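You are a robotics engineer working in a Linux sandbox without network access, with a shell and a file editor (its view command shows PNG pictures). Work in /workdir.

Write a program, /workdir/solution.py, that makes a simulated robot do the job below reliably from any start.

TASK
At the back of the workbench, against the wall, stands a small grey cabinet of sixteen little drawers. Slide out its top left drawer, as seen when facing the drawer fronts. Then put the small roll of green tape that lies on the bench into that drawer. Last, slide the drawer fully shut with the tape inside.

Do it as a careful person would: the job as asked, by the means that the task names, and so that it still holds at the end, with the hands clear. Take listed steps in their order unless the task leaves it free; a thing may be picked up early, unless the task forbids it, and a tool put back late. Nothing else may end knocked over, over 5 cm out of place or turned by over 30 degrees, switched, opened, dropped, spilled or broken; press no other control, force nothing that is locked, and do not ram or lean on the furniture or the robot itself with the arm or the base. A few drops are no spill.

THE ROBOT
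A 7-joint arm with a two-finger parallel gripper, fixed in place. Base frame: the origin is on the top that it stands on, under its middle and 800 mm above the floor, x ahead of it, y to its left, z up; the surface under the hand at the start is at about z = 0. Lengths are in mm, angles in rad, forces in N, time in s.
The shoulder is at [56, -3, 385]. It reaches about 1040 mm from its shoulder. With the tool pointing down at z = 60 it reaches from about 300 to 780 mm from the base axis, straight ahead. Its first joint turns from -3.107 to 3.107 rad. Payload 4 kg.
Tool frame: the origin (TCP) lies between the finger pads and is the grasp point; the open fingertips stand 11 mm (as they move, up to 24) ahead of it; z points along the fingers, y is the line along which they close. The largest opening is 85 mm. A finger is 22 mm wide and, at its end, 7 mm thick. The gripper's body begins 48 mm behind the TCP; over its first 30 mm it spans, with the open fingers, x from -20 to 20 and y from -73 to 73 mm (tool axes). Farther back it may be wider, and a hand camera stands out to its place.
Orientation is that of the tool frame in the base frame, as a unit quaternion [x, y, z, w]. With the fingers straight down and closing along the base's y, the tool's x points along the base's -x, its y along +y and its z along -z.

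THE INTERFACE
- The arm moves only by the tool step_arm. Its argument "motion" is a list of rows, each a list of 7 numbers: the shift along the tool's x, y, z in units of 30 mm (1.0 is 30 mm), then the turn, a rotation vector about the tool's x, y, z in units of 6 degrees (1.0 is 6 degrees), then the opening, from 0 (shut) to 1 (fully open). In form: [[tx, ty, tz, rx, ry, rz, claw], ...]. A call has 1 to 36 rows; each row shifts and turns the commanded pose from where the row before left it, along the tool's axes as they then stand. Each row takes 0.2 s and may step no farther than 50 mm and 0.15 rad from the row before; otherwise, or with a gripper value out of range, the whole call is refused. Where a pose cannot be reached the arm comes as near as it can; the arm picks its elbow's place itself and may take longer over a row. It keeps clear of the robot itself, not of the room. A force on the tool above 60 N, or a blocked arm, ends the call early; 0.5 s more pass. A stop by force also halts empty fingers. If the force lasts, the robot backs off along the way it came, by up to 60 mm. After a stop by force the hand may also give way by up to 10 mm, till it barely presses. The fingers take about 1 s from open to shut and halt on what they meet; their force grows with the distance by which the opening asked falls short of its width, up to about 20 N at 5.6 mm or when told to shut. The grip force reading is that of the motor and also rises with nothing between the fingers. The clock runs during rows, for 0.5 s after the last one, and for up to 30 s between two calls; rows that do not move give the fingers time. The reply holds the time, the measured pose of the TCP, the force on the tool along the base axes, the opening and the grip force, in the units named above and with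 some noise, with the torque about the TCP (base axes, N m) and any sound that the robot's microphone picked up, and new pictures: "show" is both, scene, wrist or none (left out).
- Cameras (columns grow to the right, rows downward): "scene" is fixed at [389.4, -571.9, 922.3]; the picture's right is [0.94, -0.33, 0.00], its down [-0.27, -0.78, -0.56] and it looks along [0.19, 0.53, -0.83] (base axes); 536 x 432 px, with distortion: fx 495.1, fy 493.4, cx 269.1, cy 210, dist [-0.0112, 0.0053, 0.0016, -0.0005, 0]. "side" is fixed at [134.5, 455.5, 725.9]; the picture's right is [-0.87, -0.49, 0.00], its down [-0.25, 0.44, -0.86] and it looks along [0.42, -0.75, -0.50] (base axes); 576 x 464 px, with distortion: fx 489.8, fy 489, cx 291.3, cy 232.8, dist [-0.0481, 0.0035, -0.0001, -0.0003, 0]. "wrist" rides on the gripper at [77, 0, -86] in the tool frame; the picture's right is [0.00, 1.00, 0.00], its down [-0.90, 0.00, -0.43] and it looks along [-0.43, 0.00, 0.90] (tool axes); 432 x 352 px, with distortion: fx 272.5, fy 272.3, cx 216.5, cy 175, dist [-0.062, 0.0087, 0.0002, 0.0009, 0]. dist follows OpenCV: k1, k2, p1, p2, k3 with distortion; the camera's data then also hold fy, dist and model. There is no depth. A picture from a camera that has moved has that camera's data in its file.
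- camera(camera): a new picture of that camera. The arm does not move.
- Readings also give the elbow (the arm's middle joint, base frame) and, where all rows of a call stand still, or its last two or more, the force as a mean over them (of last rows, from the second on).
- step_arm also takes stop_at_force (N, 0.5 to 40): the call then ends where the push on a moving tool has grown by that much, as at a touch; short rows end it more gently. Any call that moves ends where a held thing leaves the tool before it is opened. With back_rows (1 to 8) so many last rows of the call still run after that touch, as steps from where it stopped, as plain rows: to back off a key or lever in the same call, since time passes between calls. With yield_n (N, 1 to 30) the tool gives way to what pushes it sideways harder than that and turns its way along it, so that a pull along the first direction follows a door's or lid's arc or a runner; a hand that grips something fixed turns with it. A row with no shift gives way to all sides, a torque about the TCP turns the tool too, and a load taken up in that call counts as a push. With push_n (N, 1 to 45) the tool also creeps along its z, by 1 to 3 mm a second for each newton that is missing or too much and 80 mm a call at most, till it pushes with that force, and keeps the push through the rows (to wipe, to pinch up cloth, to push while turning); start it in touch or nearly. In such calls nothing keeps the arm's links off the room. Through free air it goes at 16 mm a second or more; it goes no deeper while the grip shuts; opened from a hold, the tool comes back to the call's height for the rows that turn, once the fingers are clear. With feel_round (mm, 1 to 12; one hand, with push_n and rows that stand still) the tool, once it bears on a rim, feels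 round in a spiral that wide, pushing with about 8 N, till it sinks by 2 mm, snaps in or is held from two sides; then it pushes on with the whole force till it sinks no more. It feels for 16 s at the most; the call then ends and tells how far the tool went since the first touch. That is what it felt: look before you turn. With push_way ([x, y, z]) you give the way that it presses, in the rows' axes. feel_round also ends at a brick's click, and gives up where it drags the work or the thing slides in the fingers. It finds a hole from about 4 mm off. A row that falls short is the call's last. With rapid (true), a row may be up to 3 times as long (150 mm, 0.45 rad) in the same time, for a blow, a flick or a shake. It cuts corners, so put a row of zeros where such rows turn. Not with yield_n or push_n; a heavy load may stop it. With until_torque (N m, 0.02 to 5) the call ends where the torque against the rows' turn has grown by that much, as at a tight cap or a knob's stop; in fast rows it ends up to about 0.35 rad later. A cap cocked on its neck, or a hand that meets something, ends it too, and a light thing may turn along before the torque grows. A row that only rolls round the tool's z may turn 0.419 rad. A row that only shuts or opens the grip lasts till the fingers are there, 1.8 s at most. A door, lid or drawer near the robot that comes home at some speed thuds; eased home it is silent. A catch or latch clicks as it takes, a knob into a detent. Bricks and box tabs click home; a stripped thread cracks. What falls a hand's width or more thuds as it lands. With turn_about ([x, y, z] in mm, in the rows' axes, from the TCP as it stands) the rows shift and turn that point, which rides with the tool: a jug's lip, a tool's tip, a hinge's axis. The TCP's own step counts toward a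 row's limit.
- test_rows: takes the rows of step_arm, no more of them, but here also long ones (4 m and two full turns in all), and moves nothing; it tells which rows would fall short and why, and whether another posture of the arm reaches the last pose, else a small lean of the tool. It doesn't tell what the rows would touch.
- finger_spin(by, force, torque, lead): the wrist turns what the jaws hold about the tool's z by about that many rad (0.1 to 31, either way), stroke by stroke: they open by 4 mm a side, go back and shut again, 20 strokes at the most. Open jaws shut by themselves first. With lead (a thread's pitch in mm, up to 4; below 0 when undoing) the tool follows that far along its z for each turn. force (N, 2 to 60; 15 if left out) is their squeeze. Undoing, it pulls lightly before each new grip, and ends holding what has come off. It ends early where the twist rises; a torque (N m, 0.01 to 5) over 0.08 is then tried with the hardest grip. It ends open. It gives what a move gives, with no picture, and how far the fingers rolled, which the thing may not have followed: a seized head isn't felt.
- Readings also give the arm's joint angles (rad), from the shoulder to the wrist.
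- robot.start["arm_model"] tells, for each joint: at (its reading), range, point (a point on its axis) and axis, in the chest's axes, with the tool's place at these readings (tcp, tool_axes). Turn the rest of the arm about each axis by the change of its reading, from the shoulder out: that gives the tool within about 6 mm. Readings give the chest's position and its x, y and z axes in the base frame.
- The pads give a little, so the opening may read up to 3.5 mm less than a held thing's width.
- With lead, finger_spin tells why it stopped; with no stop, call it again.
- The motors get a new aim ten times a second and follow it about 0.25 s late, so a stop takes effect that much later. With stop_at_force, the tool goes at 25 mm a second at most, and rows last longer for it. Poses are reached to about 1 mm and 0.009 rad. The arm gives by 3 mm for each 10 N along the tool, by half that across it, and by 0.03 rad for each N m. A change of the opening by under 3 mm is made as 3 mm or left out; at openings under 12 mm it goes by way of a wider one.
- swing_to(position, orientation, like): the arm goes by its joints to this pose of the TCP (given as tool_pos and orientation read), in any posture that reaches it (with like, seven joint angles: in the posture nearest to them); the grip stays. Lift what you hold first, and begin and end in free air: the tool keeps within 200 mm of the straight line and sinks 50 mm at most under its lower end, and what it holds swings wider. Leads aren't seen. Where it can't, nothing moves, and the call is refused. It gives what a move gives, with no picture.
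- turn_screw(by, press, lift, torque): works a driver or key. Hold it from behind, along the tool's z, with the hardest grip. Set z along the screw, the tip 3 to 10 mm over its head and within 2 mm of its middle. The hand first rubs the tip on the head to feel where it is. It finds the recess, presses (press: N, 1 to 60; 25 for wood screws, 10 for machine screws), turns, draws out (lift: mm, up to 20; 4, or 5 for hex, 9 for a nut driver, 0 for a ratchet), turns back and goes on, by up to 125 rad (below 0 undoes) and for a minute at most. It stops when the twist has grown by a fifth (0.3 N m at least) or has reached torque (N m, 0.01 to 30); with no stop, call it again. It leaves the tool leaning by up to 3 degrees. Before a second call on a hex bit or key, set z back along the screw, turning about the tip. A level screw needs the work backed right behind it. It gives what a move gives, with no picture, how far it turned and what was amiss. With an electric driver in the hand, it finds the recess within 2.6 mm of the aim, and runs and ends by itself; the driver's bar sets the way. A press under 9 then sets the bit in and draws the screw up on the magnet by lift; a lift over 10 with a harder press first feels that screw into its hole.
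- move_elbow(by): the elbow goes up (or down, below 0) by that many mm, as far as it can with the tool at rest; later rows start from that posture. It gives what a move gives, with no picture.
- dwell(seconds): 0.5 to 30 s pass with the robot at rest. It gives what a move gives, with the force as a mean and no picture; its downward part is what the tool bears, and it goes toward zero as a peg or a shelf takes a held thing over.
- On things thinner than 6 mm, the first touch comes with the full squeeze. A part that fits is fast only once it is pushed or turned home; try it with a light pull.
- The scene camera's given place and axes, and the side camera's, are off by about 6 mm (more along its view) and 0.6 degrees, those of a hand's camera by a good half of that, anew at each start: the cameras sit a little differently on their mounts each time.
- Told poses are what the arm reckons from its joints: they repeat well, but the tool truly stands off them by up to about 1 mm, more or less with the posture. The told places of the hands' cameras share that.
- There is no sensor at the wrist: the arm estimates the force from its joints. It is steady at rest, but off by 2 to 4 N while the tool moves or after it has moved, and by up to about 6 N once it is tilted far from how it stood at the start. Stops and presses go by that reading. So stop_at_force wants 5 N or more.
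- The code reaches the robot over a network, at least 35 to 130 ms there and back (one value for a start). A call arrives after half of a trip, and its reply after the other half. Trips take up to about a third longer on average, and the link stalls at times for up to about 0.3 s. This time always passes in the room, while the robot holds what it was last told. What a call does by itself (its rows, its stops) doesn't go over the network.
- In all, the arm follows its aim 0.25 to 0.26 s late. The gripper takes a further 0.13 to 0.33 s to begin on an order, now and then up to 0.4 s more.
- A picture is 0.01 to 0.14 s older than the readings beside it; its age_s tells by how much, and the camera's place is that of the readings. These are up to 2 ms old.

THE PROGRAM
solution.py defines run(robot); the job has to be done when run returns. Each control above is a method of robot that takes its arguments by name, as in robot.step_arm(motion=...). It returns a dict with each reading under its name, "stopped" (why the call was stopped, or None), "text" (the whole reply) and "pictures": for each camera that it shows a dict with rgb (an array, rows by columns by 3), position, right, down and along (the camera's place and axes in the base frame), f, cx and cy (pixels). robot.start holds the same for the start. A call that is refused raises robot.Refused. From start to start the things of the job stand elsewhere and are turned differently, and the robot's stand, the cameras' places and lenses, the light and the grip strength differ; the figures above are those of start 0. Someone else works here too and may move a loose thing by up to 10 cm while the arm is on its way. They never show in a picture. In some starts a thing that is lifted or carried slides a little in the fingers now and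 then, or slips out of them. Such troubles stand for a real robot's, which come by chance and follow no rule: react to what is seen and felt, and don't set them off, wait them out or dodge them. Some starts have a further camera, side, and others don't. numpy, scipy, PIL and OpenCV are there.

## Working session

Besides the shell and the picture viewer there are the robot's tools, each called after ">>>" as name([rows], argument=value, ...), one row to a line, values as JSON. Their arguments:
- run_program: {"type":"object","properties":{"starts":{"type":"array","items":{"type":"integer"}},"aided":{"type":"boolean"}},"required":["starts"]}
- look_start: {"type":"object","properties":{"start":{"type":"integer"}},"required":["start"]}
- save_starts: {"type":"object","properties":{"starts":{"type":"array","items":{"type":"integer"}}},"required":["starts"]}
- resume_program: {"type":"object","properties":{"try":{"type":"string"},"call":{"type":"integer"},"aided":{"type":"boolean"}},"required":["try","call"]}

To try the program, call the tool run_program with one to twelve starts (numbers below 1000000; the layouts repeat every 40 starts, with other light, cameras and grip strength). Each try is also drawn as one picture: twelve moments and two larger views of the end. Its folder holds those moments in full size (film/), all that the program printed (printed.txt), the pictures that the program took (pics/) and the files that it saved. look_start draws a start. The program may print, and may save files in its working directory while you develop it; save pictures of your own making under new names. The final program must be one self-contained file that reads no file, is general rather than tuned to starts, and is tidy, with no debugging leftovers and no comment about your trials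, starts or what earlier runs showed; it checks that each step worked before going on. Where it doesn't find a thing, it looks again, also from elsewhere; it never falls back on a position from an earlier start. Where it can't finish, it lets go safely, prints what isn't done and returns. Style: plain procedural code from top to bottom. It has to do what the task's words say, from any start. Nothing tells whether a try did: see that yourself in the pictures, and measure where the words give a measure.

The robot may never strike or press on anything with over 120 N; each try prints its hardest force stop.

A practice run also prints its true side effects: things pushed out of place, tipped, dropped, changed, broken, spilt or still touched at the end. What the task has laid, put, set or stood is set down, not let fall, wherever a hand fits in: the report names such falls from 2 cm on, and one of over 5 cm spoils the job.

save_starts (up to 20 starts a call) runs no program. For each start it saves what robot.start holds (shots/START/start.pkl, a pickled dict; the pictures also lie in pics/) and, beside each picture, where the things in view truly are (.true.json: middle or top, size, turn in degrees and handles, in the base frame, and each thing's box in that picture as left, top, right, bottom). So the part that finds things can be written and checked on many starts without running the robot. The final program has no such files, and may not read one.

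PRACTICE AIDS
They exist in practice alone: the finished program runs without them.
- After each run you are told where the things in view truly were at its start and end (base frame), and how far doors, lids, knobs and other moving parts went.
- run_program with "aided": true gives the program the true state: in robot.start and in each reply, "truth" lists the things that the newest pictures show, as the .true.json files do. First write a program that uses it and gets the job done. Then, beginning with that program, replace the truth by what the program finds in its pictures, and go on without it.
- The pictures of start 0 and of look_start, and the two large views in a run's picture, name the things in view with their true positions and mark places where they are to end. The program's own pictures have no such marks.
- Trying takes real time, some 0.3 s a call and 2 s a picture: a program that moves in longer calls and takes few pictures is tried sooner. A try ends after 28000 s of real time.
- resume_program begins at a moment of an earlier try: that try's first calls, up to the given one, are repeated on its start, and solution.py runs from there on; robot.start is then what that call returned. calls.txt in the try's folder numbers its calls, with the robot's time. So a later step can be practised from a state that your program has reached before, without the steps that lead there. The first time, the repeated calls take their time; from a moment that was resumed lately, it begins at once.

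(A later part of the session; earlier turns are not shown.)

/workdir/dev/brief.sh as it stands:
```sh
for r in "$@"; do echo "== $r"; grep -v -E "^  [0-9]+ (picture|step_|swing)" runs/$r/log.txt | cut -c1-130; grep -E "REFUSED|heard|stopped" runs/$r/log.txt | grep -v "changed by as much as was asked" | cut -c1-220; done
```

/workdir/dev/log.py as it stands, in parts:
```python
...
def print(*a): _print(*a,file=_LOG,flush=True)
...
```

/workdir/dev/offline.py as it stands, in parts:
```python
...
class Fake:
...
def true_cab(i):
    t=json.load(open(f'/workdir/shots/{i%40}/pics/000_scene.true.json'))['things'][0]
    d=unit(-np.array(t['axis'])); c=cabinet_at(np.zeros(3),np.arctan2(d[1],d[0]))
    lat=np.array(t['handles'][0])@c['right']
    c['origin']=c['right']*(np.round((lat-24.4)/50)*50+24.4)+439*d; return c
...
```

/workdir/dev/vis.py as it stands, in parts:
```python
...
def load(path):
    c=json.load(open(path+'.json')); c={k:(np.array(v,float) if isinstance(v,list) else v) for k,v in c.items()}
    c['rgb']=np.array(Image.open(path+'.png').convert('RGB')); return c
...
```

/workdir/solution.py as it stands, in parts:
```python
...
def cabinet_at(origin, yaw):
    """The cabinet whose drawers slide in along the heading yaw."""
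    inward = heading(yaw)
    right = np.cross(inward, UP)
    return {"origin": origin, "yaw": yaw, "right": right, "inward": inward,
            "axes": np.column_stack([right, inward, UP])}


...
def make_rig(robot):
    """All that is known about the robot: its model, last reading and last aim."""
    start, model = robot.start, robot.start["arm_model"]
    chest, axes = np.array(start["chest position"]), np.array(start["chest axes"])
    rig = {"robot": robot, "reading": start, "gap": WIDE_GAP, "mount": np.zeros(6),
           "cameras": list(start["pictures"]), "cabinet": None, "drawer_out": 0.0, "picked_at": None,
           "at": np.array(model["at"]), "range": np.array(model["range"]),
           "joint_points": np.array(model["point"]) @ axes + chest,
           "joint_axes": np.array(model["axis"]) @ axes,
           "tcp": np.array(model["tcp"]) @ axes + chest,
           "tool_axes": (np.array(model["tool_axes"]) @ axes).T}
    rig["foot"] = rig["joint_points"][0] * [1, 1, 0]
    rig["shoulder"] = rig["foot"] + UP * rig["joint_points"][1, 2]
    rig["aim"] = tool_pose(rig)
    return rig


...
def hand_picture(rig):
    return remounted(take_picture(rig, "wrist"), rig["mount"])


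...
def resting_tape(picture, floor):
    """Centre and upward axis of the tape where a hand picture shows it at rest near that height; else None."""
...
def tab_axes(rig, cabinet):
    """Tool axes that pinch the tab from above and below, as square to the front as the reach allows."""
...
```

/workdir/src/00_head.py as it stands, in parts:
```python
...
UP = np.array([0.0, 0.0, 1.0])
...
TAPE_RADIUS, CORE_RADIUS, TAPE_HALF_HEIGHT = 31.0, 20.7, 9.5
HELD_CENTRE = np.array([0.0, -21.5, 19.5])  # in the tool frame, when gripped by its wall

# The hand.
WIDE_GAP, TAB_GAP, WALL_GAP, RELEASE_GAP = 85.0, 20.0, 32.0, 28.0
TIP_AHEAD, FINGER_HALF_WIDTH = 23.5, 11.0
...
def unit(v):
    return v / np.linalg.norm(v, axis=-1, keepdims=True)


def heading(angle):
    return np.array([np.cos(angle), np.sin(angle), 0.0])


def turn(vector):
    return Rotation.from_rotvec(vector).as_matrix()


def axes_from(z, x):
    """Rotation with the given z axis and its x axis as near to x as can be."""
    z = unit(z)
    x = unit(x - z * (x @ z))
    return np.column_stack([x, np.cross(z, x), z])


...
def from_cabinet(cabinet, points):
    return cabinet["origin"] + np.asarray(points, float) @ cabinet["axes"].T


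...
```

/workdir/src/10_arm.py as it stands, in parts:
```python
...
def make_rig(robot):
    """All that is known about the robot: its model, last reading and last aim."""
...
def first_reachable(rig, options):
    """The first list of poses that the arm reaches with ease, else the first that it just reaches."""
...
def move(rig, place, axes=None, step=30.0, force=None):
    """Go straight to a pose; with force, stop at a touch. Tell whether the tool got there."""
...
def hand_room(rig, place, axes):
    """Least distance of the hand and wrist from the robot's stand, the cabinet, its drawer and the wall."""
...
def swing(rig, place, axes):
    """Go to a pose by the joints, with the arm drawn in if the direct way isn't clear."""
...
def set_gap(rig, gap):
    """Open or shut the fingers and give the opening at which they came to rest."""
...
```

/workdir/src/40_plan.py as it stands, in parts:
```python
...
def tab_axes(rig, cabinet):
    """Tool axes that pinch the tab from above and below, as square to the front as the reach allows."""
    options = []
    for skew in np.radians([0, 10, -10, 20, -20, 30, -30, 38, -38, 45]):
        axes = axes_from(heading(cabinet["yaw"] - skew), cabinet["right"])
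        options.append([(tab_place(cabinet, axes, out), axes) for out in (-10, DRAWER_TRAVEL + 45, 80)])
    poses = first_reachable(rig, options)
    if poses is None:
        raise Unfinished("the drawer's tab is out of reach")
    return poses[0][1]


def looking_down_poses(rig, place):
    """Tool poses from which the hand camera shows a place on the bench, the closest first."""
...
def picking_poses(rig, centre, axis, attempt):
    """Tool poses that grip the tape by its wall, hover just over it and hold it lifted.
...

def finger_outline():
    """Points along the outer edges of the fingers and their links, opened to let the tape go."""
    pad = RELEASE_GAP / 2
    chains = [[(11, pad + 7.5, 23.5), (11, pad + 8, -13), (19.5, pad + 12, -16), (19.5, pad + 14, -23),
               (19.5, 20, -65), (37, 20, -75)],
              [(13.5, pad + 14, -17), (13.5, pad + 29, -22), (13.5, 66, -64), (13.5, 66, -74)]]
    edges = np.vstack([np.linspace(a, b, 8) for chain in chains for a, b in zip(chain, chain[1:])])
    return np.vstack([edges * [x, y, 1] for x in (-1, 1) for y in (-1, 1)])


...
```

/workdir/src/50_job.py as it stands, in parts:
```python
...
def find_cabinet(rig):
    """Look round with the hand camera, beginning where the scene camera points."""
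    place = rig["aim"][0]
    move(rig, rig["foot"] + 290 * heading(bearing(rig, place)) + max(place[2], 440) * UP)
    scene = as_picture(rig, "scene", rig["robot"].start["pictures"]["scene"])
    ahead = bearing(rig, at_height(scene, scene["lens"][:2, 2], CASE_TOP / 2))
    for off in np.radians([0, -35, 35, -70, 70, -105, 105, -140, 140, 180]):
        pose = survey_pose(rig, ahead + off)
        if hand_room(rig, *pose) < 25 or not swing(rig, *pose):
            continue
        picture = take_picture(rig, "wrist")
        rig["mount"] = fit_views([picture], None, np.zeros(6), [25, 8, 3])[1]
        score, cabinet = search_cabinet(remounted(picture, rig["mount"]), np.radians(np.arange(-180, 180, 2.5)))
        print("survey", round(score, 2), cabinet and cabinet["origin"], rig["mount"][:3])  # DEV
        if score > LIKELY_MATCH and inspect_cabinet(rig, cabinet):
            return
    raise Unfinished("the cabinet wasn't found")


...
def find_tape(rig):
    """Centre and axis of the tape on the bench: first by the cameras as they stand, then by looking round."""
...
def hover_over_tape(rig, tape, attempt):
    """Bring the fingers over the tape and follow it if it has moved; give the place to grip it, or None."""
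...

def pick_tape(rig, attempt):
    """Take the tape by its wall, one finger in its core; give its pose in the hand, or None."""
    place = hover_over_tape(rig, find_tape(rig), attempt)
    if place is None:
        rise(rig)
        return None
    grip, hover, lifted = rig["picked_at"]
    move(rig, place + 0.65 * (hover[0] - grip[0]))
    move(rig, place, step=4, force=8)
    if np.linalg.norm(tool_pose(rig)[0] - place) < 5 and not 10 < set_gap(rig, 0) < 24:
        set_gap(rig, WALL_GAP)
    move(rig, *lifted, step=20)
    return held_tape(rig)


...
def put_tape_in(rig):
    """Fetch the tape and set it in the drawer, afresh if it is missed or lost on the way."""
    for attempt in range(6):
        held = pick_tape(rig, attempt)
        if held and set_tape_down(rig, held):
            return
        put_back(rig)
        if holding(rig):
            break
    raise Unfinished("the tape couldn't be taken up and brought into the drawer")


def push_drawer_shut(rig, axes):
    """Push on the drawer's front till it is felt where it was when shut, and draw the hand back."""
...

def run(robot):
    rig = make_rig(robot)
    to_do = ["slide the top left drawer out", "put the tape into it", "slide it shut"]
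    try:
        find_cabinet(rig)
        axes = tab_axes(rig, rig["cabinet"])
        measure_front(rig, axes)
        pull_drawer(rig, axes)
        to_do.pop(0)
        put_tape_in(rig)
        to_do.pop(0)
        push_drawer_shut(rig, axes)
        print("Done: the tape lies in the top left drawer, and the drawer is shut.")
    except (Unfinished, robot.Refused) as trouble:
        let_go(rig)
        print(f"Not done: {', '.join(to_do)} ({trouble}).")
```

```bash
cd /workdir && sh dev/brief.sh 010_start41 010_start46 010_start54; cat dev/offline.py; cat /tmp/map.py
```

```text
== 010_start41
survey 0.76 [636.18 -20.99   0.  ] [ 4.78  0.54 -0.86]
overview 0.68 1.0 [645.93 -23.9    0.02] 44.92343812931017
close 1.0 [646.57 -24.48   0.11] 44.77904438649446 [ 4.87  1.   -0.76] [0.21 0.03 0.01]
front felt at -0.77
resting 0.97 [ 233.5 -255.9    9.5] [ 0. -0.  1.]
resting 0.99 [ 287.7 -227.7    9.7] [ 0. -0.  1.]
resting 0.99 [ 309.  -216.6    9.6] [ 0. -0.  1.]
resting 0.94 [ 308.9 -216.     9.5] [ 0. -0.  1.]
held 0.75 [  0.2 -23.1  20.6] [-0.01  0.05 -1.  ]
FAULT ('drop', (0, -150))
  39 dwell  t 77.8 [524.0, -145.6, 350.5] F [0.2, -1.7, -0.2] g 30.1  
TRUE tape [382.0, -389.0, 30.0] 90 cab [  72. -445.   30.]
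resting 0.89 [ 379.9 -388.2   27.2] [ 0.88 -0.46 -0.07]
resting 0.87 [ 380.6 -388.    28.1] [ 0.89 -0.46 -0.06]
resting 0.87 [ 380.3 -388.1   28. ] [ 0.89 -0.46 -0.06]
resting 0.9 [ 379.5 -388.4   27.2] [ 0.88 -0.46 -0.08]
resting 0.86 [ 379.9 -388.3   27.5] [ 0.88 -0.46 -0.07]
Not done: put the tape into it, slide it shut (the tape couldn't be taken up and brought into the drawer).
  37 step_  t 72.8 [524.1, -145.4, 350.5] F [0.2, -1.6, -0.4] g 0.0  stopped in row 2: the held thing left the tool; the commanded pose is now the measured one heard: thud
== 010_start46
survey 0.14 [-797.25  194.96    0.  ] [-0.8  -1.55  6.94]
survey 0.7 [222.53 450.72   0.  ] [-0.83 -1.65  7.03]
overview 0.69 1.0 [223.42 442.1    0.02] 89.90590409931244
close 0.96 [223.97 441.24  -0.02] 89.96506439028866 [-0.71 -1.46  7.18] [ 0.08 -0.04  0.08]
front felt at 1.69
resting 1.0 [-168.2  -72.5    9.5] [ 0. -0.  1.]
resting 0.95 [-168.   -73.2    9.6] [-0. -0.  1.]
held 0.96 [  1.  -22.6  18.8] [ 0.   -0.01 -1.  ]
FAULT ('put', (-163, 19))
TRUE tape [-173.0, 21.0, 10.0] 0 cab [-397. -419.   10.]
resting 1.0 [-172.4   21.7    9.5] [-0. -0.  1.]
resting 1.0 [-172.7   20.4    9.7] [-0. -0.  1.]
held 0.88 [  1.8 -22.2  18.3] [ 0.01 -0.   -1.  ]
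FAULT ('put', (-150, 60))
TRUE tape [-150.0, 60.0, 10.0] 0 cab [-374. -380.   10.]
resting 0.99 [-149.1   59.8   11.6] [-0.06 -0.    1.  ]
resting 0.81 [-148.7   60.5    9.7] [ 0. -0.  1.]
resting 1.0 [-173.2   58.1    9.5] [-0. -0.  1.]
resting 0.99 [-173.4   57.6    9.6] [-0. -0.  1.]
held 0.88 [  0.5 -22.3  22.5] [-0.01 -0.04 -1.  ]
FAULT ('drop', (30, -190), 'blind')
  85 dwell  t 159.5 [253.5, 227.0, 352.9] F [-0.8, 1.4, 1.0] g 30.4  
TRUE tape [148.0, 77.0, 10.0] 0 cab [ -76. -363.   10.]
resting 0.96 [142.8  78.9   9.5] [ 0. -0.  1.]
resting 0.91 [142.8  78.5   9.5] [0. 0. 1.]
Not done: put the tape into it, slide it shut (the tape couldn't be taken up and brought into the drawer).
  36 swing  t 79.1 [-223.0, 22.7, 166.6] F [0.7, 2.0, 1.6] g 0.0 [-3.02  0.55  0.28  2.14 -0.2   0.74  1.79] the held thing left the tool; the commanded pose is now the measured one heard: thud
  66 step_  t 126.5 [-210.1, 55.9, 167.3] F [1.2, 1.6, 1.7] g 0.0  stopped in row 8: the held thing left the tool; the commanded pose is now the measured one heard: thud
  84 step_  t 155.9 [253.5, 227.0, 352.9] F [-0.9, 1.5, 1.1] g 30.4   heard: thud
== 010_start54
survey 0.68 [ 435.   -513.44    0.  ] [ 1.61  2.23 -4.82]
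overview 0.67 1.0 [ 438.74 -522.45    0.08] 0.07248196729515732
close 1.0 [ 438.52 -524.46    0.05] -0.21186793737328735 [ 1.63  3.22 -4.77] [ 0.17 -0.01  0.4 ]
front felt at -0.93
resting 1.0 [  63.7 -260.2    9.5] [ 0. -0.  1.]
resting 0.98 [  64.2 -260.4    9.6] [ 0. -0.  1.]
held 0.81 [  1.  -22.4  19.6] [-0.01  0.02 -1.  ]
FAULT ('put', (62, -197))
TRUE tape [62.0, -197.0, 10.0] 0 cab [-326. -379.   10.]
resting 1.0 [  62.5 -196.     9.5] [-0. -0.  1.]
resting 0.97 [  62.2 -196.3    9.6] [ 0. -0.  1.]
held 0.9 [  1.2 -22.3  23. ] [ 0.02 -0.02 -1.  ]
FAULT ('put', (40, -175))
TRUE tape [44.0, -185.0, 10.0] 0 cab [-338. -397.   10.]
resting 1.0 [  43.5 -183.     9.5] [ 0. -0.  1.]
resting 0.95 [  43.8 -184.2    9.6] [ 0. -0.  1.]
held 0.95 [  0.2 -22.4  17.9] [-0.02 -0.   -1.  ]
FAULT ('drop', (0, -215))
  69 dwell  t 132.5 [202.2, -523.0, 347.8] F [2.0, 0.2, -0.4] g 30.4  
TRUE tape [171.0, -617.0, 10.0] 2 cab [  94. -268.   10.]
resting 0.97 [ 170.  -615.1    9.5] [ 0. -0.  1.]
resting 0.83 [ 171.5 -616.4    9.6] [-0. -0.  1.]
held 0.99 [ -0.3 -22.2  17.4] [ 0.   -0.01 -1.  ]
FAULT ('drop', (-70, -200))
  90 dwell  t 169.1 [217.6, -454.0, 347.5] F [1.1, -0.1, 0.2] g 30.4  
TRUE tape [163.0, -473.0, 10.0] 0 cab [ -50. -277.   10.]
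resting 0.98 [ 163.8 -472.     9.5] [-0. -0.  1.]
resting 0.98 [ 163.5 -472.6    9.6] [ 0. -0.  1.]
held 0.81 [  0.7 -22.5  18.6] [-0.    0.03 -1.  ]
held 1.0 [  0.6 -22.4  18.5] [-0. -0. -1.]
down [ 0.4 -0.2  0.1] [ 8.94 10.11  0.    0.    0.  ] [ -1.   -64.   259.97]
resting 0.95 [ 398.6 -522.9  240.5] [ 0. -0.  1.]
shut at 0.1
Done: the tape lies in the top left drawer, and the drawer is shut.
  68 step_  t 128.8 [202.1, -523.0, 347.8] F [2.0, 0.2, -0.5] g 30.4   heard: thud
  89 step_  t 165.4 [217.6, -454.0, 347.6] F [1.2, -0.1, 0.2] g 30.4   heard: thud
  122 step_ 25 t 237.5 [402.6, -523.4, 262.7] F [3.6, 0.3, -1.0] g 20.0   heard: click
import pickle,glob,time,sys
exec(''.join(open(f).read() for f in sorted(glob.glob('/workdir/src/*.py'))))
class Fake:
    Refused=RuntimeError
    def __init__(s,i): s.start=pickle.load(open(f'/workdir/shots/{i}/start.pkl','rb'))
import json
from PIL import Image
np.set_printoptions(precision=2,suppress=True,linewidth=200)
def pic(run,k):
    n,d,r=pickle.load(open(f'/workdir/runs/{run}/p{k:02d}.pkl','rb'))
    return as_picture({'reading':r},n,d)
def true_cab(i):
    t=json.load(open(f'/workdir/shots/{i%40}/pics/000_scene.true.json'))['things'][0]
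    d=unit(-np.array(t['axis'])); c=cabinet_at(np.zeros(3),np.arctan2(d[1],d[0]))
    lat=np.array(t['handles'][0])@c['right']
    c['origin']=c['right']*(np.round((lat-24.4)/50)*50+24.4)+439*d; return c
def rectify(p,c,ar,br,s,y=0):
    A,B=np.meshgrid(np.arange(ar[0],ar[1],1/s),np.arange(br[1],br[0],-1/s))
    px=project(p,from_cabinet(c,np.stack([A,A*0+y,B],-1))).astype(np.float32)
    return cv2.remap(p['rgb'],px[...,0],px[...,1],cv2.INTER_CUBIC).clip(0,255).astype(np.uint8)
def save(ims,cols,f='/tmp/a.png'):
    ims=[np.asarray(i).clip(0,255).astype(np.uint8) for i in ims]
    while len(ims)%cols: ims.append(ims[0]*0)
    Image.fromarray(np.vstack([np.hstack(ims[k:k+cols]) for k in range(0,len(ims),cols)])).save(f)
exec(open('/workdir/dev/offline.py').read())
i=int(sys.argv[1]); rig=make_rig(Fake(i)); rig['cabinet']=true_cab(i); rig['drawer_out']=125
xs=range(-260,300,30)
print('    ',' '.join('%4d'%x for x in xs))
for y in range(300,-300,-30):
    row=[]
    for x in xs:
        if -98<x<128 and -133<y<208: row.append('   #'); continue
        c=np.array([x,y,9.5]); p=picking_poses(rig,c,UP,0)
        v=first_reachable(rig,looking_down_poses(rig,c)) if p else 1
        row.append('   .' if p is None else '%3d'%round(np.degrees(np.arccos(min(1,-p[0][1][2,2]))))+(' ' if v else '?'))
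    print('%4d'%y,' '.join(row),flush=True)
```

```bash
cd /workdir && sed -n '30,60p' runs/010_start41/log.txt | cut -c1-200; echo; sed -n '30,52p;70,90p' runs/010_start46/log.txt | cut -c1-200; ls runs/010_start46 | head -50
```

```text
  25 picture 6 wrist
resting 0.99 [ 287.7 -227.7    9.7] [ 0. -0.  1.]
  26 step_  t 56.2 [302.9, -242.1, 63.9] F [0.0, 0.1, -0.3] g 32.3  
  27 picture 7 wrist
resting 0.99 [ 309.  -216.6    9.6] [ 0. -0.  1.]
  28 step_  t 57.6 [325.5, -230.4, 64.0] F [-1.0, 0.1, -1.7] g 32.3  
  29 picture 8 wrist
resting 0.94 [ 308.9 -216.     9.5] [ 0. -0.  1.]
  30 step_  t 58.5 [325.0, -230.3, 51.2] F [-0.4, 0.1, 1.4] g 32.3  
  31 step_ 8 t 60.3 [325.0, -230.2, 28.4] F [-0.5, 0.0, 0.1] g 32.3  
  32 step_  t 61.7 [325.0, -230.2, 28.6] F [-0.7, 0.1, 0.4] g 16.3  
  33 step_  t 62.5 [325.0, -230.2, 28.6] F [-0.3, -0.3, 0.3] g 16.3  
  34 step_  t 64.5 [324.7, -230.0, 169.3] F [0.8, -1.2, 0.1] g 16.3  
  35 picture 9 wrist
held 0.75 [  0.2 -23.1  20.6] [-0.01  0.05 -1.  ]
FAULT ('drop', (0, -150))
  36 swing  t 71.6 [493.9, -176.6, 343.3] F [0.1, -2.4, 0.1] g 16.0 [-0.37  0.43  0.03  1.51 -0.01  1.2  -0.39] 
  37 step_  t 72.8 [524.1, -145.4, 350.5] F [0.2, -1.6, -0.4] g 0.0  stopped in row 2: the held thing left the tool; the commanded pose is now the measured one heard: thud
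  38 step_  t 74.2 [524.0, -145.5, 350.5] F [0.3, -1.5, -0.3] g 30.1  
  39 dwell  t 77.8 [524.0, -145.6, 350.5] F [0.2, -1.7, -0.2] g 30.1  
  40 step_  t 79.4 [524.0, -145.6, 350.4] F [0.3, -1.8, -0.2] g 0.0  
  41 step_  t 80.3 [493.4, -176.2, 343.6] F [0.6, 0.3, -0.1] g 0.0  
TRUE tape [382.0, -389.0, 30.0] 90 cab [  72. -445.   30.]
  42 step_  t 82.4 [493.5, -176.1, 343.2] F [0.6, 0.4, 0.0] g 85.1  
  43 picture 10 scene
  44 swing  t 88.7 [422.4, -370.4, 159.7] F [-0.3, 0.6, 0.6] g 85.1 [-0.82  0.77 -0.03  1.57  0.03  0.81  1.45] 
  45 picture 11 wrist
resting 0.89 [ 379.9 -388.2   27.2] [ 0.88 -0.46 -0.07]
  46 step_  t 91.1 [422.5, -370.3, 159.9] F [-0.2, 0.6, 0.7] g 85.1  
  47 picture 12 scene
  48 swing  t 92.0 [421.1, -369.7, 159.5] F [0.2, 0.2, 1.4] g 85.1 [-0.82  0.77 -0.03  1.57  0.03  0.81  1.45] 

  25 swing  t 64.3 [-188.8, -146.8, 439.5] F [0.2, 2.2, 2.2] g 84.7 [-2.51 -0.05  0.1   1.8   0.    1.39  1.38] 
  26 swing  t 68.2 [-169.0, -135.9, 159.5] F [-0.3, 1.8, 1.5] g 84.7 [-2.59  0.42  0.02  2.41 -0.03  0.31  1.42] 
  27 picture 6 wrist
resting 1.0 [-168.2  -72.5    9.5] [ 0. -0.  1.]
  28 step_  t 70.0 [-190.4, -79.3, 63.9] F [-0.1, 1.6, 1.3] g 31.9  
  29 picture 7 wrist
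resting 0.95 [-168.   -73.2    9.6] [-0. -0.  1.]
  30 step_  t 71.0 [-190.2, -81.0, 51.2] F [1.5, 1.1, 1.7] g 31.9  
  31 step_ 8 t 72.8 [-191.5, -81.2, 29.1] F [2.0, 2.5, 1.9] g 31.9  
  32 step_  t 74.2 [-191.9, -81.4, 29.8] F [0.2, 2.2, 4.2] g 17.1  
  33 step_  t 75.0 [-191.7, -81.3, 29.8] F [0.1, 2.3, 4.1] g 17.1  
  34 step_  t 77.0 [-207.1, -85.4, 167.9] F [-1.5, 1.8, 1.1] g 17.1  
  35 picture 8 wrist
held 0.96 [  1.  -22.6  18.8] [ 0.   -0.01 -1.  ]
FAULT ('put', (-163, 19))
  36 swing  t 79.1 [-223.0, 22.7, 166.6] F [0.7, 2.0, 1.6] g 0.0 [-3.02  0.55  0.28  2.14 -0.2   0.74  1.79] the held thing left the tool; the commanded pose is now the measured one heard: thud
TRUE tape [-173.0, 21.0, 10.0] 0 cab [-397. -419.   10.]
  37 step_  t 81.7 [-223.1, 22.5, 166.7] F [0.8, 2.0, 1.7] g 85.1  
  38 picture 9 scene
  39 swing  t 83.9 [-193.2, -38.9, 159.9] F [-0.9, 2.1, 0.5] g 85.1 [-2.99  0.41  0.    2.44 -0.    0.29  1.38] 
  40 picture 10 wrist
resting 1.0 [-172.4   21.7    9.5] [-0. -0.  1.]
  41 swing  t 86.3 [-208.0, 42.7, 167.8] F [0.0, 1.7, 0.9] g 85.1 [-3.03  0.47  0.42  2.29 -0.41  0.58  1.68] 
  55 step_  t 108.9 [-219.2, 29.0, 164.0] F [0.9, 2.8, -0.2] g 85.1  
  56 picture 13 scene
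  57 swing  t 112.9 [-217.2, 28.9, 159.6] F [0.5, 0.1, -0.1] g 85.1 [-3.01  0.44  0.31  2.38 -0.37  0.36  1.05] 
  58 picture 14 wrist
resting 0.99 [-149.1   59.8   11.6] [-0.06 -0.    1.  ]
  59 swing  t 117.1 [-210.2, 56.0, 166.8] F [0.9, 1.1, -1.1] g 85.1 [-3.02  0.57  0.35  2.12 -0.15  0.78  1.97] 
  60 step_  t 118.8 [-178.0, 57.7, 66.0] F [-0.4, 2.3, 1.3] g 31.9  
  61 picture 15 wrist
resting 0.81 [-148.7   60.5    9.7] [ 0. -0.  1.]
  62 step_  t 120.3 [-177.5, 58.0, 51.5] F [0.0, 1.5, 1.9] g 31.9  
  63 step_ 8 t 122.1 [-176.6, 58.8, 29.2] F [0.7, 1.7, 1.3] g 31.9  
  64 step_  t 123.5 [-178.4, 59.2, 31.8] F [-1.0, 2.2, 7.4] g 16.7  
  65 step_  t 124.3 [-178.3, 59.2, 31.8] F [-1.0, 2.1, 7.3] g 16.7  
  66 step_  t 126.5 [-210.1, 55.9, 167.3] F [1.2, 1.6, 1.7] g 0.0  stopped in row 8: the held thing left the tool; the commanded pose is now the measured one heard: thud
  67 step_  t 128.5 [-210.3, 55.0, 167.2] F [1.1, 1.9, 1.0] g 85.1  
  68 picture 16 scene
  69 swing  t 131.3 [-204.6, 4.4, 160.0] F [3.1, 1.4, -0.1] g 85.1 [-3.02  0.42  0.19  2.43 -0.25  0.31  1.66] 
  70 picture 17 wrist
resting 1.0 [-173.2   58.1    9.5] [-0. -0.  1.]
  71 step_  t 133.3 [-199.4, 54.9, 65.0] F [1.1, 1.3, 2.1] g 32.3  
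  72 picture 18 wrist
calls.txt
film
film.png
log.txt
p01.pkl
p02.pkl
p03.pkl
p04.pkl
p05.pkl
p06.pkl
p07.pkl
p08.pkl
p09.pkl
p10.pkl
p11.pkl
p12.pkl
p13.pkl
p14.pkl
p15.pkl
p16.pkl
p17.pkl
p18.pkl
p19.pkl
p20.pkl
p21.pkl
p22.pkl
p23.pkl
pics
printed.txt
solution.py
```

```bash
cd /workdir && python - <<'E'
import re
def sub(f,a,b):
    s=open(f).read(); assert s.count(a)==1,(f,a,s.count(a)); open(f,'w').write(s.replace(a,b))
sub('src/00_head.py','''when gripped by its wall
''','''when gripped by its wall
LYING = 0.75  # least upward part of its axis with which the roll counts as lying
''')
sub('src/40_plan.py','''    """
    options = []
    sides = np.roll(''','''    """
    if axis[2] < LYING:
        return None
    options = []
    sides = np.roll(''')
sub('src/40_plan.py','''def finger_outline():''','''def nudging_poses(rig, centre, axis):
    """Tool poses by which the shut fingertips come down at the tape, shift it toward open room and rise again.

    A standing roll is tipped over by its top, a lying one is drawn along by its core.
    """
    homeward = (rig["foot"] + rig["cabinet"]["origin"]) / 2 - centre
    options = []
    for lean, side in product(np.radians([20, 45]), np.radians(sorted(range(-160, 181, 20), key=abs))):
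        way = heading(np.arctan2(homeward[1], homeward[0]) + side)
        axes = axes_from(-UP, -way) @ turn([0, lean, 0])
        start, end = centre, centre + 75 * way
        if axis[2] < LYING:
            over = unit(axis * [1, 1, 0]) * np.sign(axis @ way)
            start, end = centre + 18 * UP - 35 * over, centre + 18 * UP + 15 * over
        corner, back = axes @ [-FINGER_HALF_WIDTH, 0, TIP_AHEAD], 50 * UP - 110 * axes[:, 2]
        poses = [(point - corner, axes) for point in (start + back, start + 25 * UP, start, end, end + 25 * UP, end + back)]
        if all(hand_room(rig, *pose) > 5 for pose in poses):
            options.append((min(30, hand_room(rig, end + 20 * UP, axes_from(-UP, way))), poses))
    return first_reachable(rig, [poses for _, poses in sorted(options, key=lambda option: -option[0])])


def finger_outline():''')
sub('src/50_job.py','''def pick_tape(rig, attempt):
    """Take the tape by its wall, one finger in its core; give its pose in the hand, or None."""
    place = hover_over_tape(rig, find_tape(rig), attempt)
''','''def nudge_tape(rig, tape):
    """Tip a standing roll over, or draw a lying one out of a tight place."""
    poses = nudging_poses(rig, *tape)
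    if poses is None:
        return
    set_gap(rig, 0)
    if swing(rig, *poses[0]):
        done = all(move(rig, *pose, step=5, force=10) for pose in poses[1:4])
        for pose in poses[4:] if done else poses[:1]:
            move(rig, *pose, step=15)


def pick_tape(rig, attempt):
    """Take the tape by its wall, one finger in its core; give its pose in the hand, or None."""
    tape = find_tape(rig)
    if picking_poses(rig, *tape, attempt) is None:
        nudge_tape(rig, tape)
        return None
    place = hover_over_tape(rig, tape, attempt)
''')
sub('src/50_job.py','for attempt in range(6):','for attempt in range(9):')
E
cat > /tmp/map2.py <<'E'
exec(open('/workdir/dev/offline.py').read())
i=int(sys.argv[1]); rig=make_rig(Fake(i)); c=rig['cabinet']=true_cab(i); rig['drawer_out']=125
mode=sys.argv[2]
if mode=='base': xs=range(-200,260,30); ys=range(270,-230,-40); f=lambda x,y:np.array([x,y,9.5])
else: xs=range(-240,420,45); ys=[120,60,0,-32,-60,-90,-120,-150,-190]; f=lambda x,y:from_cabinet(c,[x,y,9.5])
print('    ',' '.join('%4d'%x for x in xs))
tm=0
for y in ys:
    row=[]
    for x in xs:
        if (mode=='base' and -88<x<118 and -123<y<198) or (mode!='base' and -84<x<377 and y>-31): row.append('   #'); continue
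        t=time.time(); p=f(x,y); g=picking_poses(rig,p,UP,0); n=None if g else nudging_poses(rig,p,UP); tm=max(tm,time.time()-t)
        v=first_reachable(rig,looking_down_poses(rig,p))
        s='g' if g else '.' if n is None else ('N' if picking_poses(rig,p+0.88*(n[3][0]-n[2][0]),UP,0) else 'n')
        row.append('  '+s+(' ' if v else '?'))
    print('%4d'%y,' '.join(row),flush=True)
print(tm, c['origin'],np.degrees(c['yaw']))
E
(python /tmp/map2.py 6 base > /tmp/m1 & python /tmp/map2.py 6 cab > /tmp/m2 & python /tmp/map2.py 1 cab > /tmp/m3 & python /tmp/map2.py 14 cab > /tmp/m4; wait); cat /tmp/m1 /tmp/m2 /tmp/m3 /tmp/m4
```

```text
     -200 -170 -140 -110  -80  -50  -20   10   40   70  100  130  160  190  220  250
 270   g    g    g    g    g    g    g    g    g    g    g    g    N    g    g    g 
 230   g    g    g    .    .    .    .    .    .    N    .    .    g    g    g    g 
 190   g    N    g    .     #    #    #    #    #    #    #   .    N    g    g    g 
 150   g    g    N    .     #    #    #    #    #    #    #   .    g    g    g    g 
 110   g    g    g    .     #    #    #    #    #    #    #   .    g    g    g    g 
  70   g    g    g    N     #    #    #    #    #    #    #   .    g    g    g    g 
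  30   g    g    g    .     #    #    #    #    #    #    #   .    N    g    g    g 
 -10   g    g    g    .     #    #    #    #    #    #    #   .    N    g    g    g 
 -50   g    g    g    .     #    #    #    #    #    #    #   .    N    g    g    g 
 -90   g    g    g    N     #    #    #    #    #    #    #   .    g    g    g    g 
-130   g    g    g    N    .    .    .    .    .    .    .    N    g    g    g    g 
-170   g    g    g    g    g    g    g    g    g    g    g    g    g    g    g    g 
-210   g    g    g    g    g    g    g    g    g    g    g    g    g    g    g    g 
2.9162466526031494 [224.4 439.    0. ] 90.0
     -240 -195 -150 -105  -60  -15   30   75  120  165  210  255  300  345  390
 120   g    g    g    .     #    #    #    #    #    #    #    #    #    #   . 
  60   g    g    g    g     #    #    #    #    #    #    #    #    #    #   . 
   0   g    g    g    g     #    #    #    #    #    #    #    #    #    #   g 
 -32   g    g    g    g    .    .    .    .    .    .    .    .    .    N    g 
 -60   g    g    g    g    g    .    N    N    g    g    g    g    g    g    g 
 -90   g    g    g    g    g    .    N    g    g    g    g    g    g    g    g 
-120   g    g    g    g    g    N    N    g    g    g    g    g    g    g    g 
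-150   g    g    g    g    g    N    g    g    g    g    g    g    g    g    g 
-190   g    g    g    g    g    g    g    g    g    g    g    g    g    g    g 
0.9458169937133789 [224.4 439.    0. ] 90.0
     -240 -195 -150 -105  -60  -15   30   75  120  165  210  255  300  345  390
 120   g    g    g    g     #    #    #    #    #    #    #    #    #    #   .?
  60   g    g    g    g     #    #    #    #    #    #    #    #    #    #   .?
   0   g    g    g    g     #    #    #    #    #    #    #    #    #    #   .?
 -32   g    g    g    g    .    .    .    .    .    .    .    .    .    .    .?
 -60   g    g    g    g    g    .    .    g    g    g    g    g    g    N    N 
 -90   g    g    g    g    g    N    N    g    g    g    g    g    g    g    N 
-120   g    g    g    g    g    N    g    g    g    g    g    g    g    g    N 
-150   g    g    g    g    g    g    g    g    g    g    g    g    g    g    N 
-190   g    g    g    g    g    g    g    g    g    g    g    g    g    g    g 
1.1297597885131836 [645.87 -25.03   0.  ] 45.0
     -240 -195 -150 -105  -60  -15   30   75  120  165  210  255  300  345  390
 120   g    g    N    .     #    #    #    #    #    #    #    #    #    #   .?
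  60   g    g    g    g     #    #    #    #    #    #    #    #    #    #   .?
   0   g    g    g    g     #    #    #    #    #    #    #    #    #    #   .?
 -32   g    g    g    g    .    .    .    .    .    .    .    .    .?   .?   .?
 -60   g    g    g    g    g    .    .    g    g    g    g    g    N    .?   .?
 -90   g    g    g    g    g    N    N    g    g    g    g    g    N    N?   .?
-120   g    g    g    g    g    N    g    g    g    g    g    g    N    N?   .?
-150   g    g    g    g    g    g    g    g    g    g    g    g    N    N?   n?
-190   g    g    g    g    g    g    g    g    g    g    g    g    g    N?   n?
0.9386858940124512 [ 439.  -524.4    0. ] -0.0
```

>>> save_starts(starts=[41,46])

```text
shots/41: start.pkl, pics/000_scene.true.json, pics/000_wrist.true.json, pics/000_side.true.json
shots/46: start.pkl, pics/000_scene.true.json, pics/000_wrist.true.json, pics/000_side.true.json
```

View /workdir/runs/010_start46/film.png

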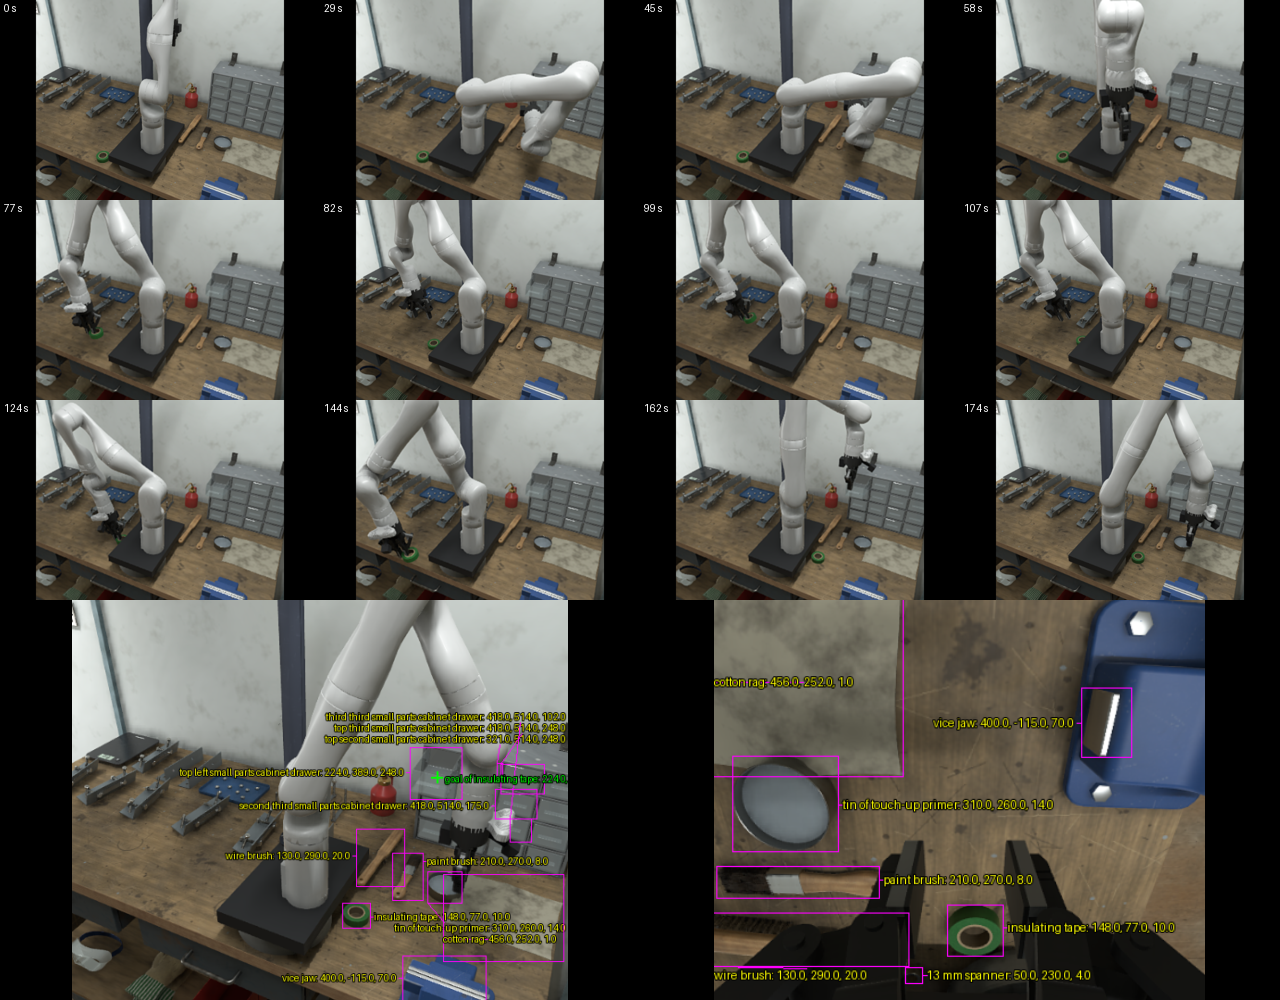

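```bash
cd /workdir && python - <<'E'
def sub(f,a,b):
    s=open(f).read(); assert s.count(a)==1,(f,a,s.count(a)); open(f,'w').write(s.replace(a,b))
s=open('src/50_job.py').read()
a=s.index('def nudge_tape'); b=s.index('def pick_tape')
s=s[:a]+'''def nudge_tape(rig, tape):
    """Tip a standing roll over, or draw a lying one out of a tight place."""
    poses = nudging_poses(rig, *tape)
    closer = poses and swing(rig, *poses[0]) and resting_tape(hand_picture(rig), 0.0)
    if not closer or np.linalg.norm(closer[0] - tape[0]) > 15:
        return
    poses = [(place + closer[0] - tape[0], axes) for place, axes in poses]
    set_gap(rig, 0)
    shifted = all(move(rig, *pose, step=5, force=10) for pose in poses[1:4])
    for pose in poses[4:] if shifted else poses[:1]:
        move(rig, *pose, step=15)


'''+s[b:]
open('src/50_job.py','w').write(s)
import pickle
out='_S={\n'
for i in (41,46):
    st=pickle.load(open(f'shots/{i}/start.pkl','rb'))
    out+=f'{i}:'+repr({k:st[k] for k in('arm_model','chest position','chest axes')}|{'pictures':{k:0 for k in st['pictures']}})+',\n'
out+='''}
def run(robot):
    i=41 if robot.start['tool_pos'][1]<0 else 46
    robot.start={**robot.start,**_S[i]}
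    rig=make_rig(robot)
    if i==41: rig.update(cabinet=cabinet_at(np.array([646.57,-24.48,0.11])+0.77*heading(0.78),np.radians(44.78)),mount=np.r_[4.87,1.,-0.76,np.radians([0.21,0.03,0.01])])
    else: rig.update(cabinet=cabinet_at(np.array([223.97,441.24-1.69,0]),np.radians(89.965)),mount=np.r_[-0.71,-1.46,7.18,np.radians([0.08,-0.04,0.08])])
    rig['drawer_out']=125.
    axes=tab_axes(rig,rig['cabinet'])
    put_tape_in(rig); push_drawer_shut(rig,axes); print('Done')
'''
open('dev/resume2.py','w').write(out)
E
cat src/*.py dev/resume2.py dev/log.py > solution.py; python -c "import solution"; sed -n '100,125p' runs/010_start46/log.txt | cut -c1-170; sed -n '40,43p' runs/010_start41/calls.txt; sed -n '85,90p' runs/010_start46/calls.txt
```

```text
  79 swing  t 144.3 [-113.8, -240.2, 207.1] F [0.5, 1.8, 1.7] g 16.7 [-1.88  0.46  0.47  2.1  -0.28  0.86  1.43] 
  80 swing  t 147.5 [188.7, -264.9, 252.6] F [-0.6, 2.3, 1.1] g 16.7 [-0.95  0.3   0.3   2.09 -0.18  0.93  0.63] 
  81 swing  t 150.6 [347.4, -22.5, 299.9] F [-0.2, 0.8, 0.5] g 16.7 [-0.07  0.15  0.08  2.08 -0.08  1.   -0.16] 
  82 swing  t 153.7 [223.6, 223.8, 345.2] F [2.3, -0.8, -1.4] g 16.7 [ 0.73  0.01 -0.2   2.06  0.    1.07 -0.94] 
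  83 step_  t 154.7 [253.7, 226.9, 353.0] F [-0.4, 1.4, 0.8] g 16.7  
  84 step_  t 155.9 [253.5, 227.0, 352.9] F [-0.9, 1.5, 1.1] g 30.4   heard: thud
  85 dwell  t 159.5 [253.5, 227.0, 352.9] F [-0.8, 1.4, 1.0] g 30.4  
  86 step_  t 160.9 [253.5, 227.0, 352.9] F [-1.0, 1.4, 1.1] g 0.0  
  87 step_  t 162.0 [223.6, 224.2, 345.1] F [1.6, 0.2, -0.4] g 0.0  
TRUE tape [148.0, 77.0, 10.0] 0 cab [ -76. -363.   10.]
  88 step_  t 164.1 [224.3, 223.3, 344.9] F [2.1, 0.9, -0.9] g 85.1  
  89 picture 20 wrist
  90 swing  t 167.3 [377.1, 68.3, 159.5] F [-0.7, 1.8, -0.1] g 85.1 [ 0.2   0.49 -0.01  2.24  0.01  0.41 -0.28] 
  91 picture 21 wrist
resting 0.96 [142.8  78.9   9.5] [ 0. -0.  1.]
  92 step_  t 168.2 [377.2, 68.7, 159.9] F [-0.7, 1.7, 0.0] g 85.1  
  93 picture 22 wrist
  94 swing  t 170.0 [364.2, 99.2, 159.8] F [1.6, 1.5, 1.0] g 85.1 [ 0.31  0.48  0.    2.25 -0.01  0.41 -0.27] 
  95 picture 23 wrist
resting 0.91 [142.8  78.5   9.5] [0. 0. 1.]
  96 step_  t 171.9 [364.6, 99.1, 160.0] F [1.5, 1.5, 0.9] g 31.9  
  97 step_ 15 t 173.7 [364.6, 99.1, 190.0] F [-0.5, 1.9, -0.1] g 31.9  
Not done: put the tape into it, slide it shut (the tape couldn't be taken up and brought into the drawer).
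40 79.4 s step_arm
41 80.3 s step_arm
42 80.4 s camera
43 82.4 s step_arm
85 154.7 s step_arm
86 155.9 s step_arm
87 159.5 s dwell
88 160.9 s step_arm
89 162.0 s step_arm
90 162.1 s camera
```

>>> resume_program(try="010_start41", call=41, aided=true)

```text
start 41: the program ran to its end; ended at 185 s after 42 calls; force stops 0; side effects: none; picture: runs/012_start41/film.png
truly, at the start (base frame, mm): top left small parts cabinet drawer middle [699.0, 28.0, 248.0], slid to 0.0 (shut 0.0, open 125.0); insulating tape middle [233.0, -257.0, 10.0], turned -141.0 degrees; top left small parts cabinet drawer inside top [700.0, 29.0, 231.0], turned -45.0 degrees; vice jaw middle [378.0, -541.0, 70.0], slid to -0.0 (shut 0.0, open 80.0)
truly, at the end (base frame, mm): top left small parts cabinet drawer middle [699.0, 28.0, 248.0], slid to -0.0 (shut 0.0, open 125.0); insulating tape middle [707.0, 35.0, 240.0], turned 167.0 degrees; top left small parts cabinet drawer inside top [700.0, 29.0, 231.0], turned -45.0 degrees; paint brush middle [516.0, -134.0, 8.0], turned 47.0 degrees; wire brush middle [474.0, -64.0, 20.0], turned 42.0 degrees; tin of touch-up primer middle [580.0, -212.0, 14.0], turned 45.0 degrees; second left small parts cabinet drawer middle [699.0, 28.0, 175.0], slid to 0.0 (shut 0.0, open 125.0); top second small parts cabinet drawer middle [767.0, -41.0, 248.0], slid to 0.0 (shut 0.0, open 125.0); second second small parts cabinet drawer middle [767.0, -41.0, 175.0], slid to 0.0 (shut 0.0, open 125.0); 13 mm spanner middle [375.0, -49.0, 4.0], turned 49.0 degrees; third left small parts cabinet drawer middle [699.0, 28.0, 102.0], slid to 0.0 (shut 0.0, open 125.0); third second small parts cabinet drawer middle [767.0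, -41.0, 102.0], slid to 0.0 (shut 0.0, open 125.0); top third small parts cabinet drawer middle [836.0, -110.0, 248.0], slid to 0.0 (shut 0.0, open 125.0); second third small parts cabinet drawer middle [836.0, -110.0, 175.0], slid to 0.0 (shut 0.0, open 125.0); cotton rag middle [677.0, -321.0, 1.0], its own corners [[687.0, -480.0, 1.0], [832.0, -344.0, 1.0], [668.0, -171.0, 1.0], [524.0, -305.0, 2.0]], 100% lying open; bottom left small parts cabinet drawer middle [699.0, 28.0, 29.0], slid to 0.0 (shut 0.0, open 125.0)
truly, parts that move: top left small parts cabinet drawer slides from 0 (shut) to 125 (open) mm: 0 at the start, 0 to 124.8 on the way, -0 at the end; vice jaw slides from 0 (shut) to 80 (open) mm: -0 at the start, -0 to -0 on the way, -0 at the end; top second small parts cabinet drawer slides from 0 (shut) to 125 (open) mm: 0 at the start, 0 to 0 on the way, 0 at the end; second left small parts cabinet drawer slides from 0 (shut) to 125 (open) mm: 0 at the start, 0 to 0 on the way, 0 at the end; second second small parts cabinet drawer slides from 0 (shut) to 125 (open) mm: 0 at the start, 0 to 0 on the way, 0 at the end; top third small parts cabinet drawer slides from 0 (shut) to 125 (open) mm: 0 at the start, 0 to 0 on the way, 0 at the end; second third small parts cabinet drawer slides from 0 (shut) to 125 (open) mm: 0 at the start, 0 to 0 on the way, 0 at the end; third left small parts cabinet drawer slides from 0 (shut) to 125 (open) mm: 0 at the start, 0 to 0 on the way, 0 at the end
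Done
```

>>> resume_program(try="010_start46", call=89, aided=true)

```text
start 46: the program ran to its end; ended at 279 s after 49 calls; force stops 0; side effects: none; picture: runs/013_start46/film.png
truly, at the start (base frame, mm): top left small parts cabinet drawer middle [224.0, 514.0, 248.0], slid to 0.0 (shut 0.0, open 125.0); insulating tape middle [-169.0, -74.0, 10.0], turned 47.0 degrees; M8 nut middle [-135.0, 396.0, 59.0], turned 86.0 degrees; second left small parts cabinet drawer middle [224.0, 514.0, 175.0], slid to 0.0 (shut 0.0, open 125.0); M8 nut middle [-185.0, 414.0, 59.0], turned 95.0 degrees; M8 nut middle [-125.0, 540.0, 59.0], turned 86.0 degrees; bare short strap middle [-70.0, 462.0, 32.0], turned 93.0 degrees; empty oil can middle [40.0, 510.0, 93.0], turned 90.0 degrees; M8 nut middle [-194.0, 510.0, 59.0], turned 95.0 degrees; top second small parts cabinet drawer middle [321.0, 514.0, 248.0], slid to 0.0 (shut 0.0, open 125.0); two-nut long strap middle [-130.0, 468.0, 32.0], turned 86.0 degrees; scuffed angle middle [-55.0, 249.0, 25.0], turned 93.0 degrees; wire brush middle [130.0, 290.0, 20.0], turned 87.0 degrees; third left small parts cabinet drawer middle [224.0, 514.0, 102.0], slid to 0.0 (shut 0.0, open 125.0); two-nut short strap middle [-189.0, 462.0, 32.0], turned 95.0 degrees; short strap of the bolted bracket middle [-219.0, 241.0, 26.0], turned 94.0 degrees
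truly, at the end (base frame, mm): top left small parts cabinet drawer middle [224.0, 514.0, 248.0], slid to -0.0 (shut 0.0, open 125.0); insulating tape middle [224.0, 525.0, 240.0], turned 91.0 degrees; top left small parts cabinet drawer inside top [224.0, 516.0, 231.0], turned 0.0 degrees; paint brush middle [210.0, 270.0, 8.0], turned 92.0 degrees; tin of touch-up primer middle [310.0, 260.0, 14.0], turned 90.0 degrees; wire brush middle [130.0, 290.0, 20.0], turned 87.0 degrees; second left small parts cabinet drawer middle [224.0, 514.0, 175.0], slid to 0.0 (shut 0.0, open 125.0); top second small parts cabinet drawer middle [321.0, 514.0, 248.0], slid to 0.0 (shut 0.0, open 125.0); second second small parts cabinet drawer middle [321.0, 514.0, 175.0], slid to 0.0 (shut 0.0, open 125.0); third left small parts cabinet drawer middle [224.0, 514.0, 102.0], slid to 0.0 (shut 0.0, open 125.0); 13 mm spanner middle [50.0, 230.0, 4.0], turned 94.0 degrees; third second small parts cabinet drawer middle [321.0, 514.0, 102.0], slid to 0.0 (shut 0.0, open 125.0); top third small parts cabinet drawer middle [418.0, 514.0, 248.0], slid to 0.0 (shut 0.0, open 125.0); second third small parts cabinet drawer middle [418.0, 514.0, 175.0], slid to 0.0 (shut 0.0, open 125.0); cotton rag middle [456.0, 252.0, 1.0], its own corners [[575.0, 146.0, 1.0], [581.0, 345.0, 1.0], [343.0, 352.0, 1.0], [337.0, 155.0, 2.0]], 100% lying open; bottom left small parts cabinet drawer middle [224.0, 514.0, 29.0], slid to 0.0 (shut 0.0, open 125.0)
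truly, parts that move: top left small parts cabinet drawer slides from 0 (shut) to 125 (open) mm: 0 at the start, 0 to 124.8 on the way, -0 at the end; second left small parts cabinet drawer slides from 0 (shut) to 125 (open) mm: 0 at the start, 0 to 0 on the way, 0 at the end; top second small parts cabinet drawer slides from 0 (shut) to 125 (open) mm: 0 at the start, 0 to 0 on the way, 0 at the end; third left small parts cabinet drawer slides from 0 (shut) to 125 (open) mm: 0 at the start, 0 to 0 on the way, 0 at the end; top third small parts cabinet drawer slides from 0 (shut) to 125 (open) mm: 0 at the start, 0 to 0 on the way, 0 at the end; second second small parts cabinet drawer slides from 0 (shut) to 125 (open) mm: 0 at the start, 0 to 0 on the way, 0 at the end; second third small parts cabinet drawer slides from 0 (shut) to 125 (open) mm: 0 at the start, 0 to 0 on the way, 0 at the end; top right small parts cabinet drawer slides from 0 (shut) to 125 (open) mm: 0 at the start, 0 to 0 on the way, 0 at the end
Done
```

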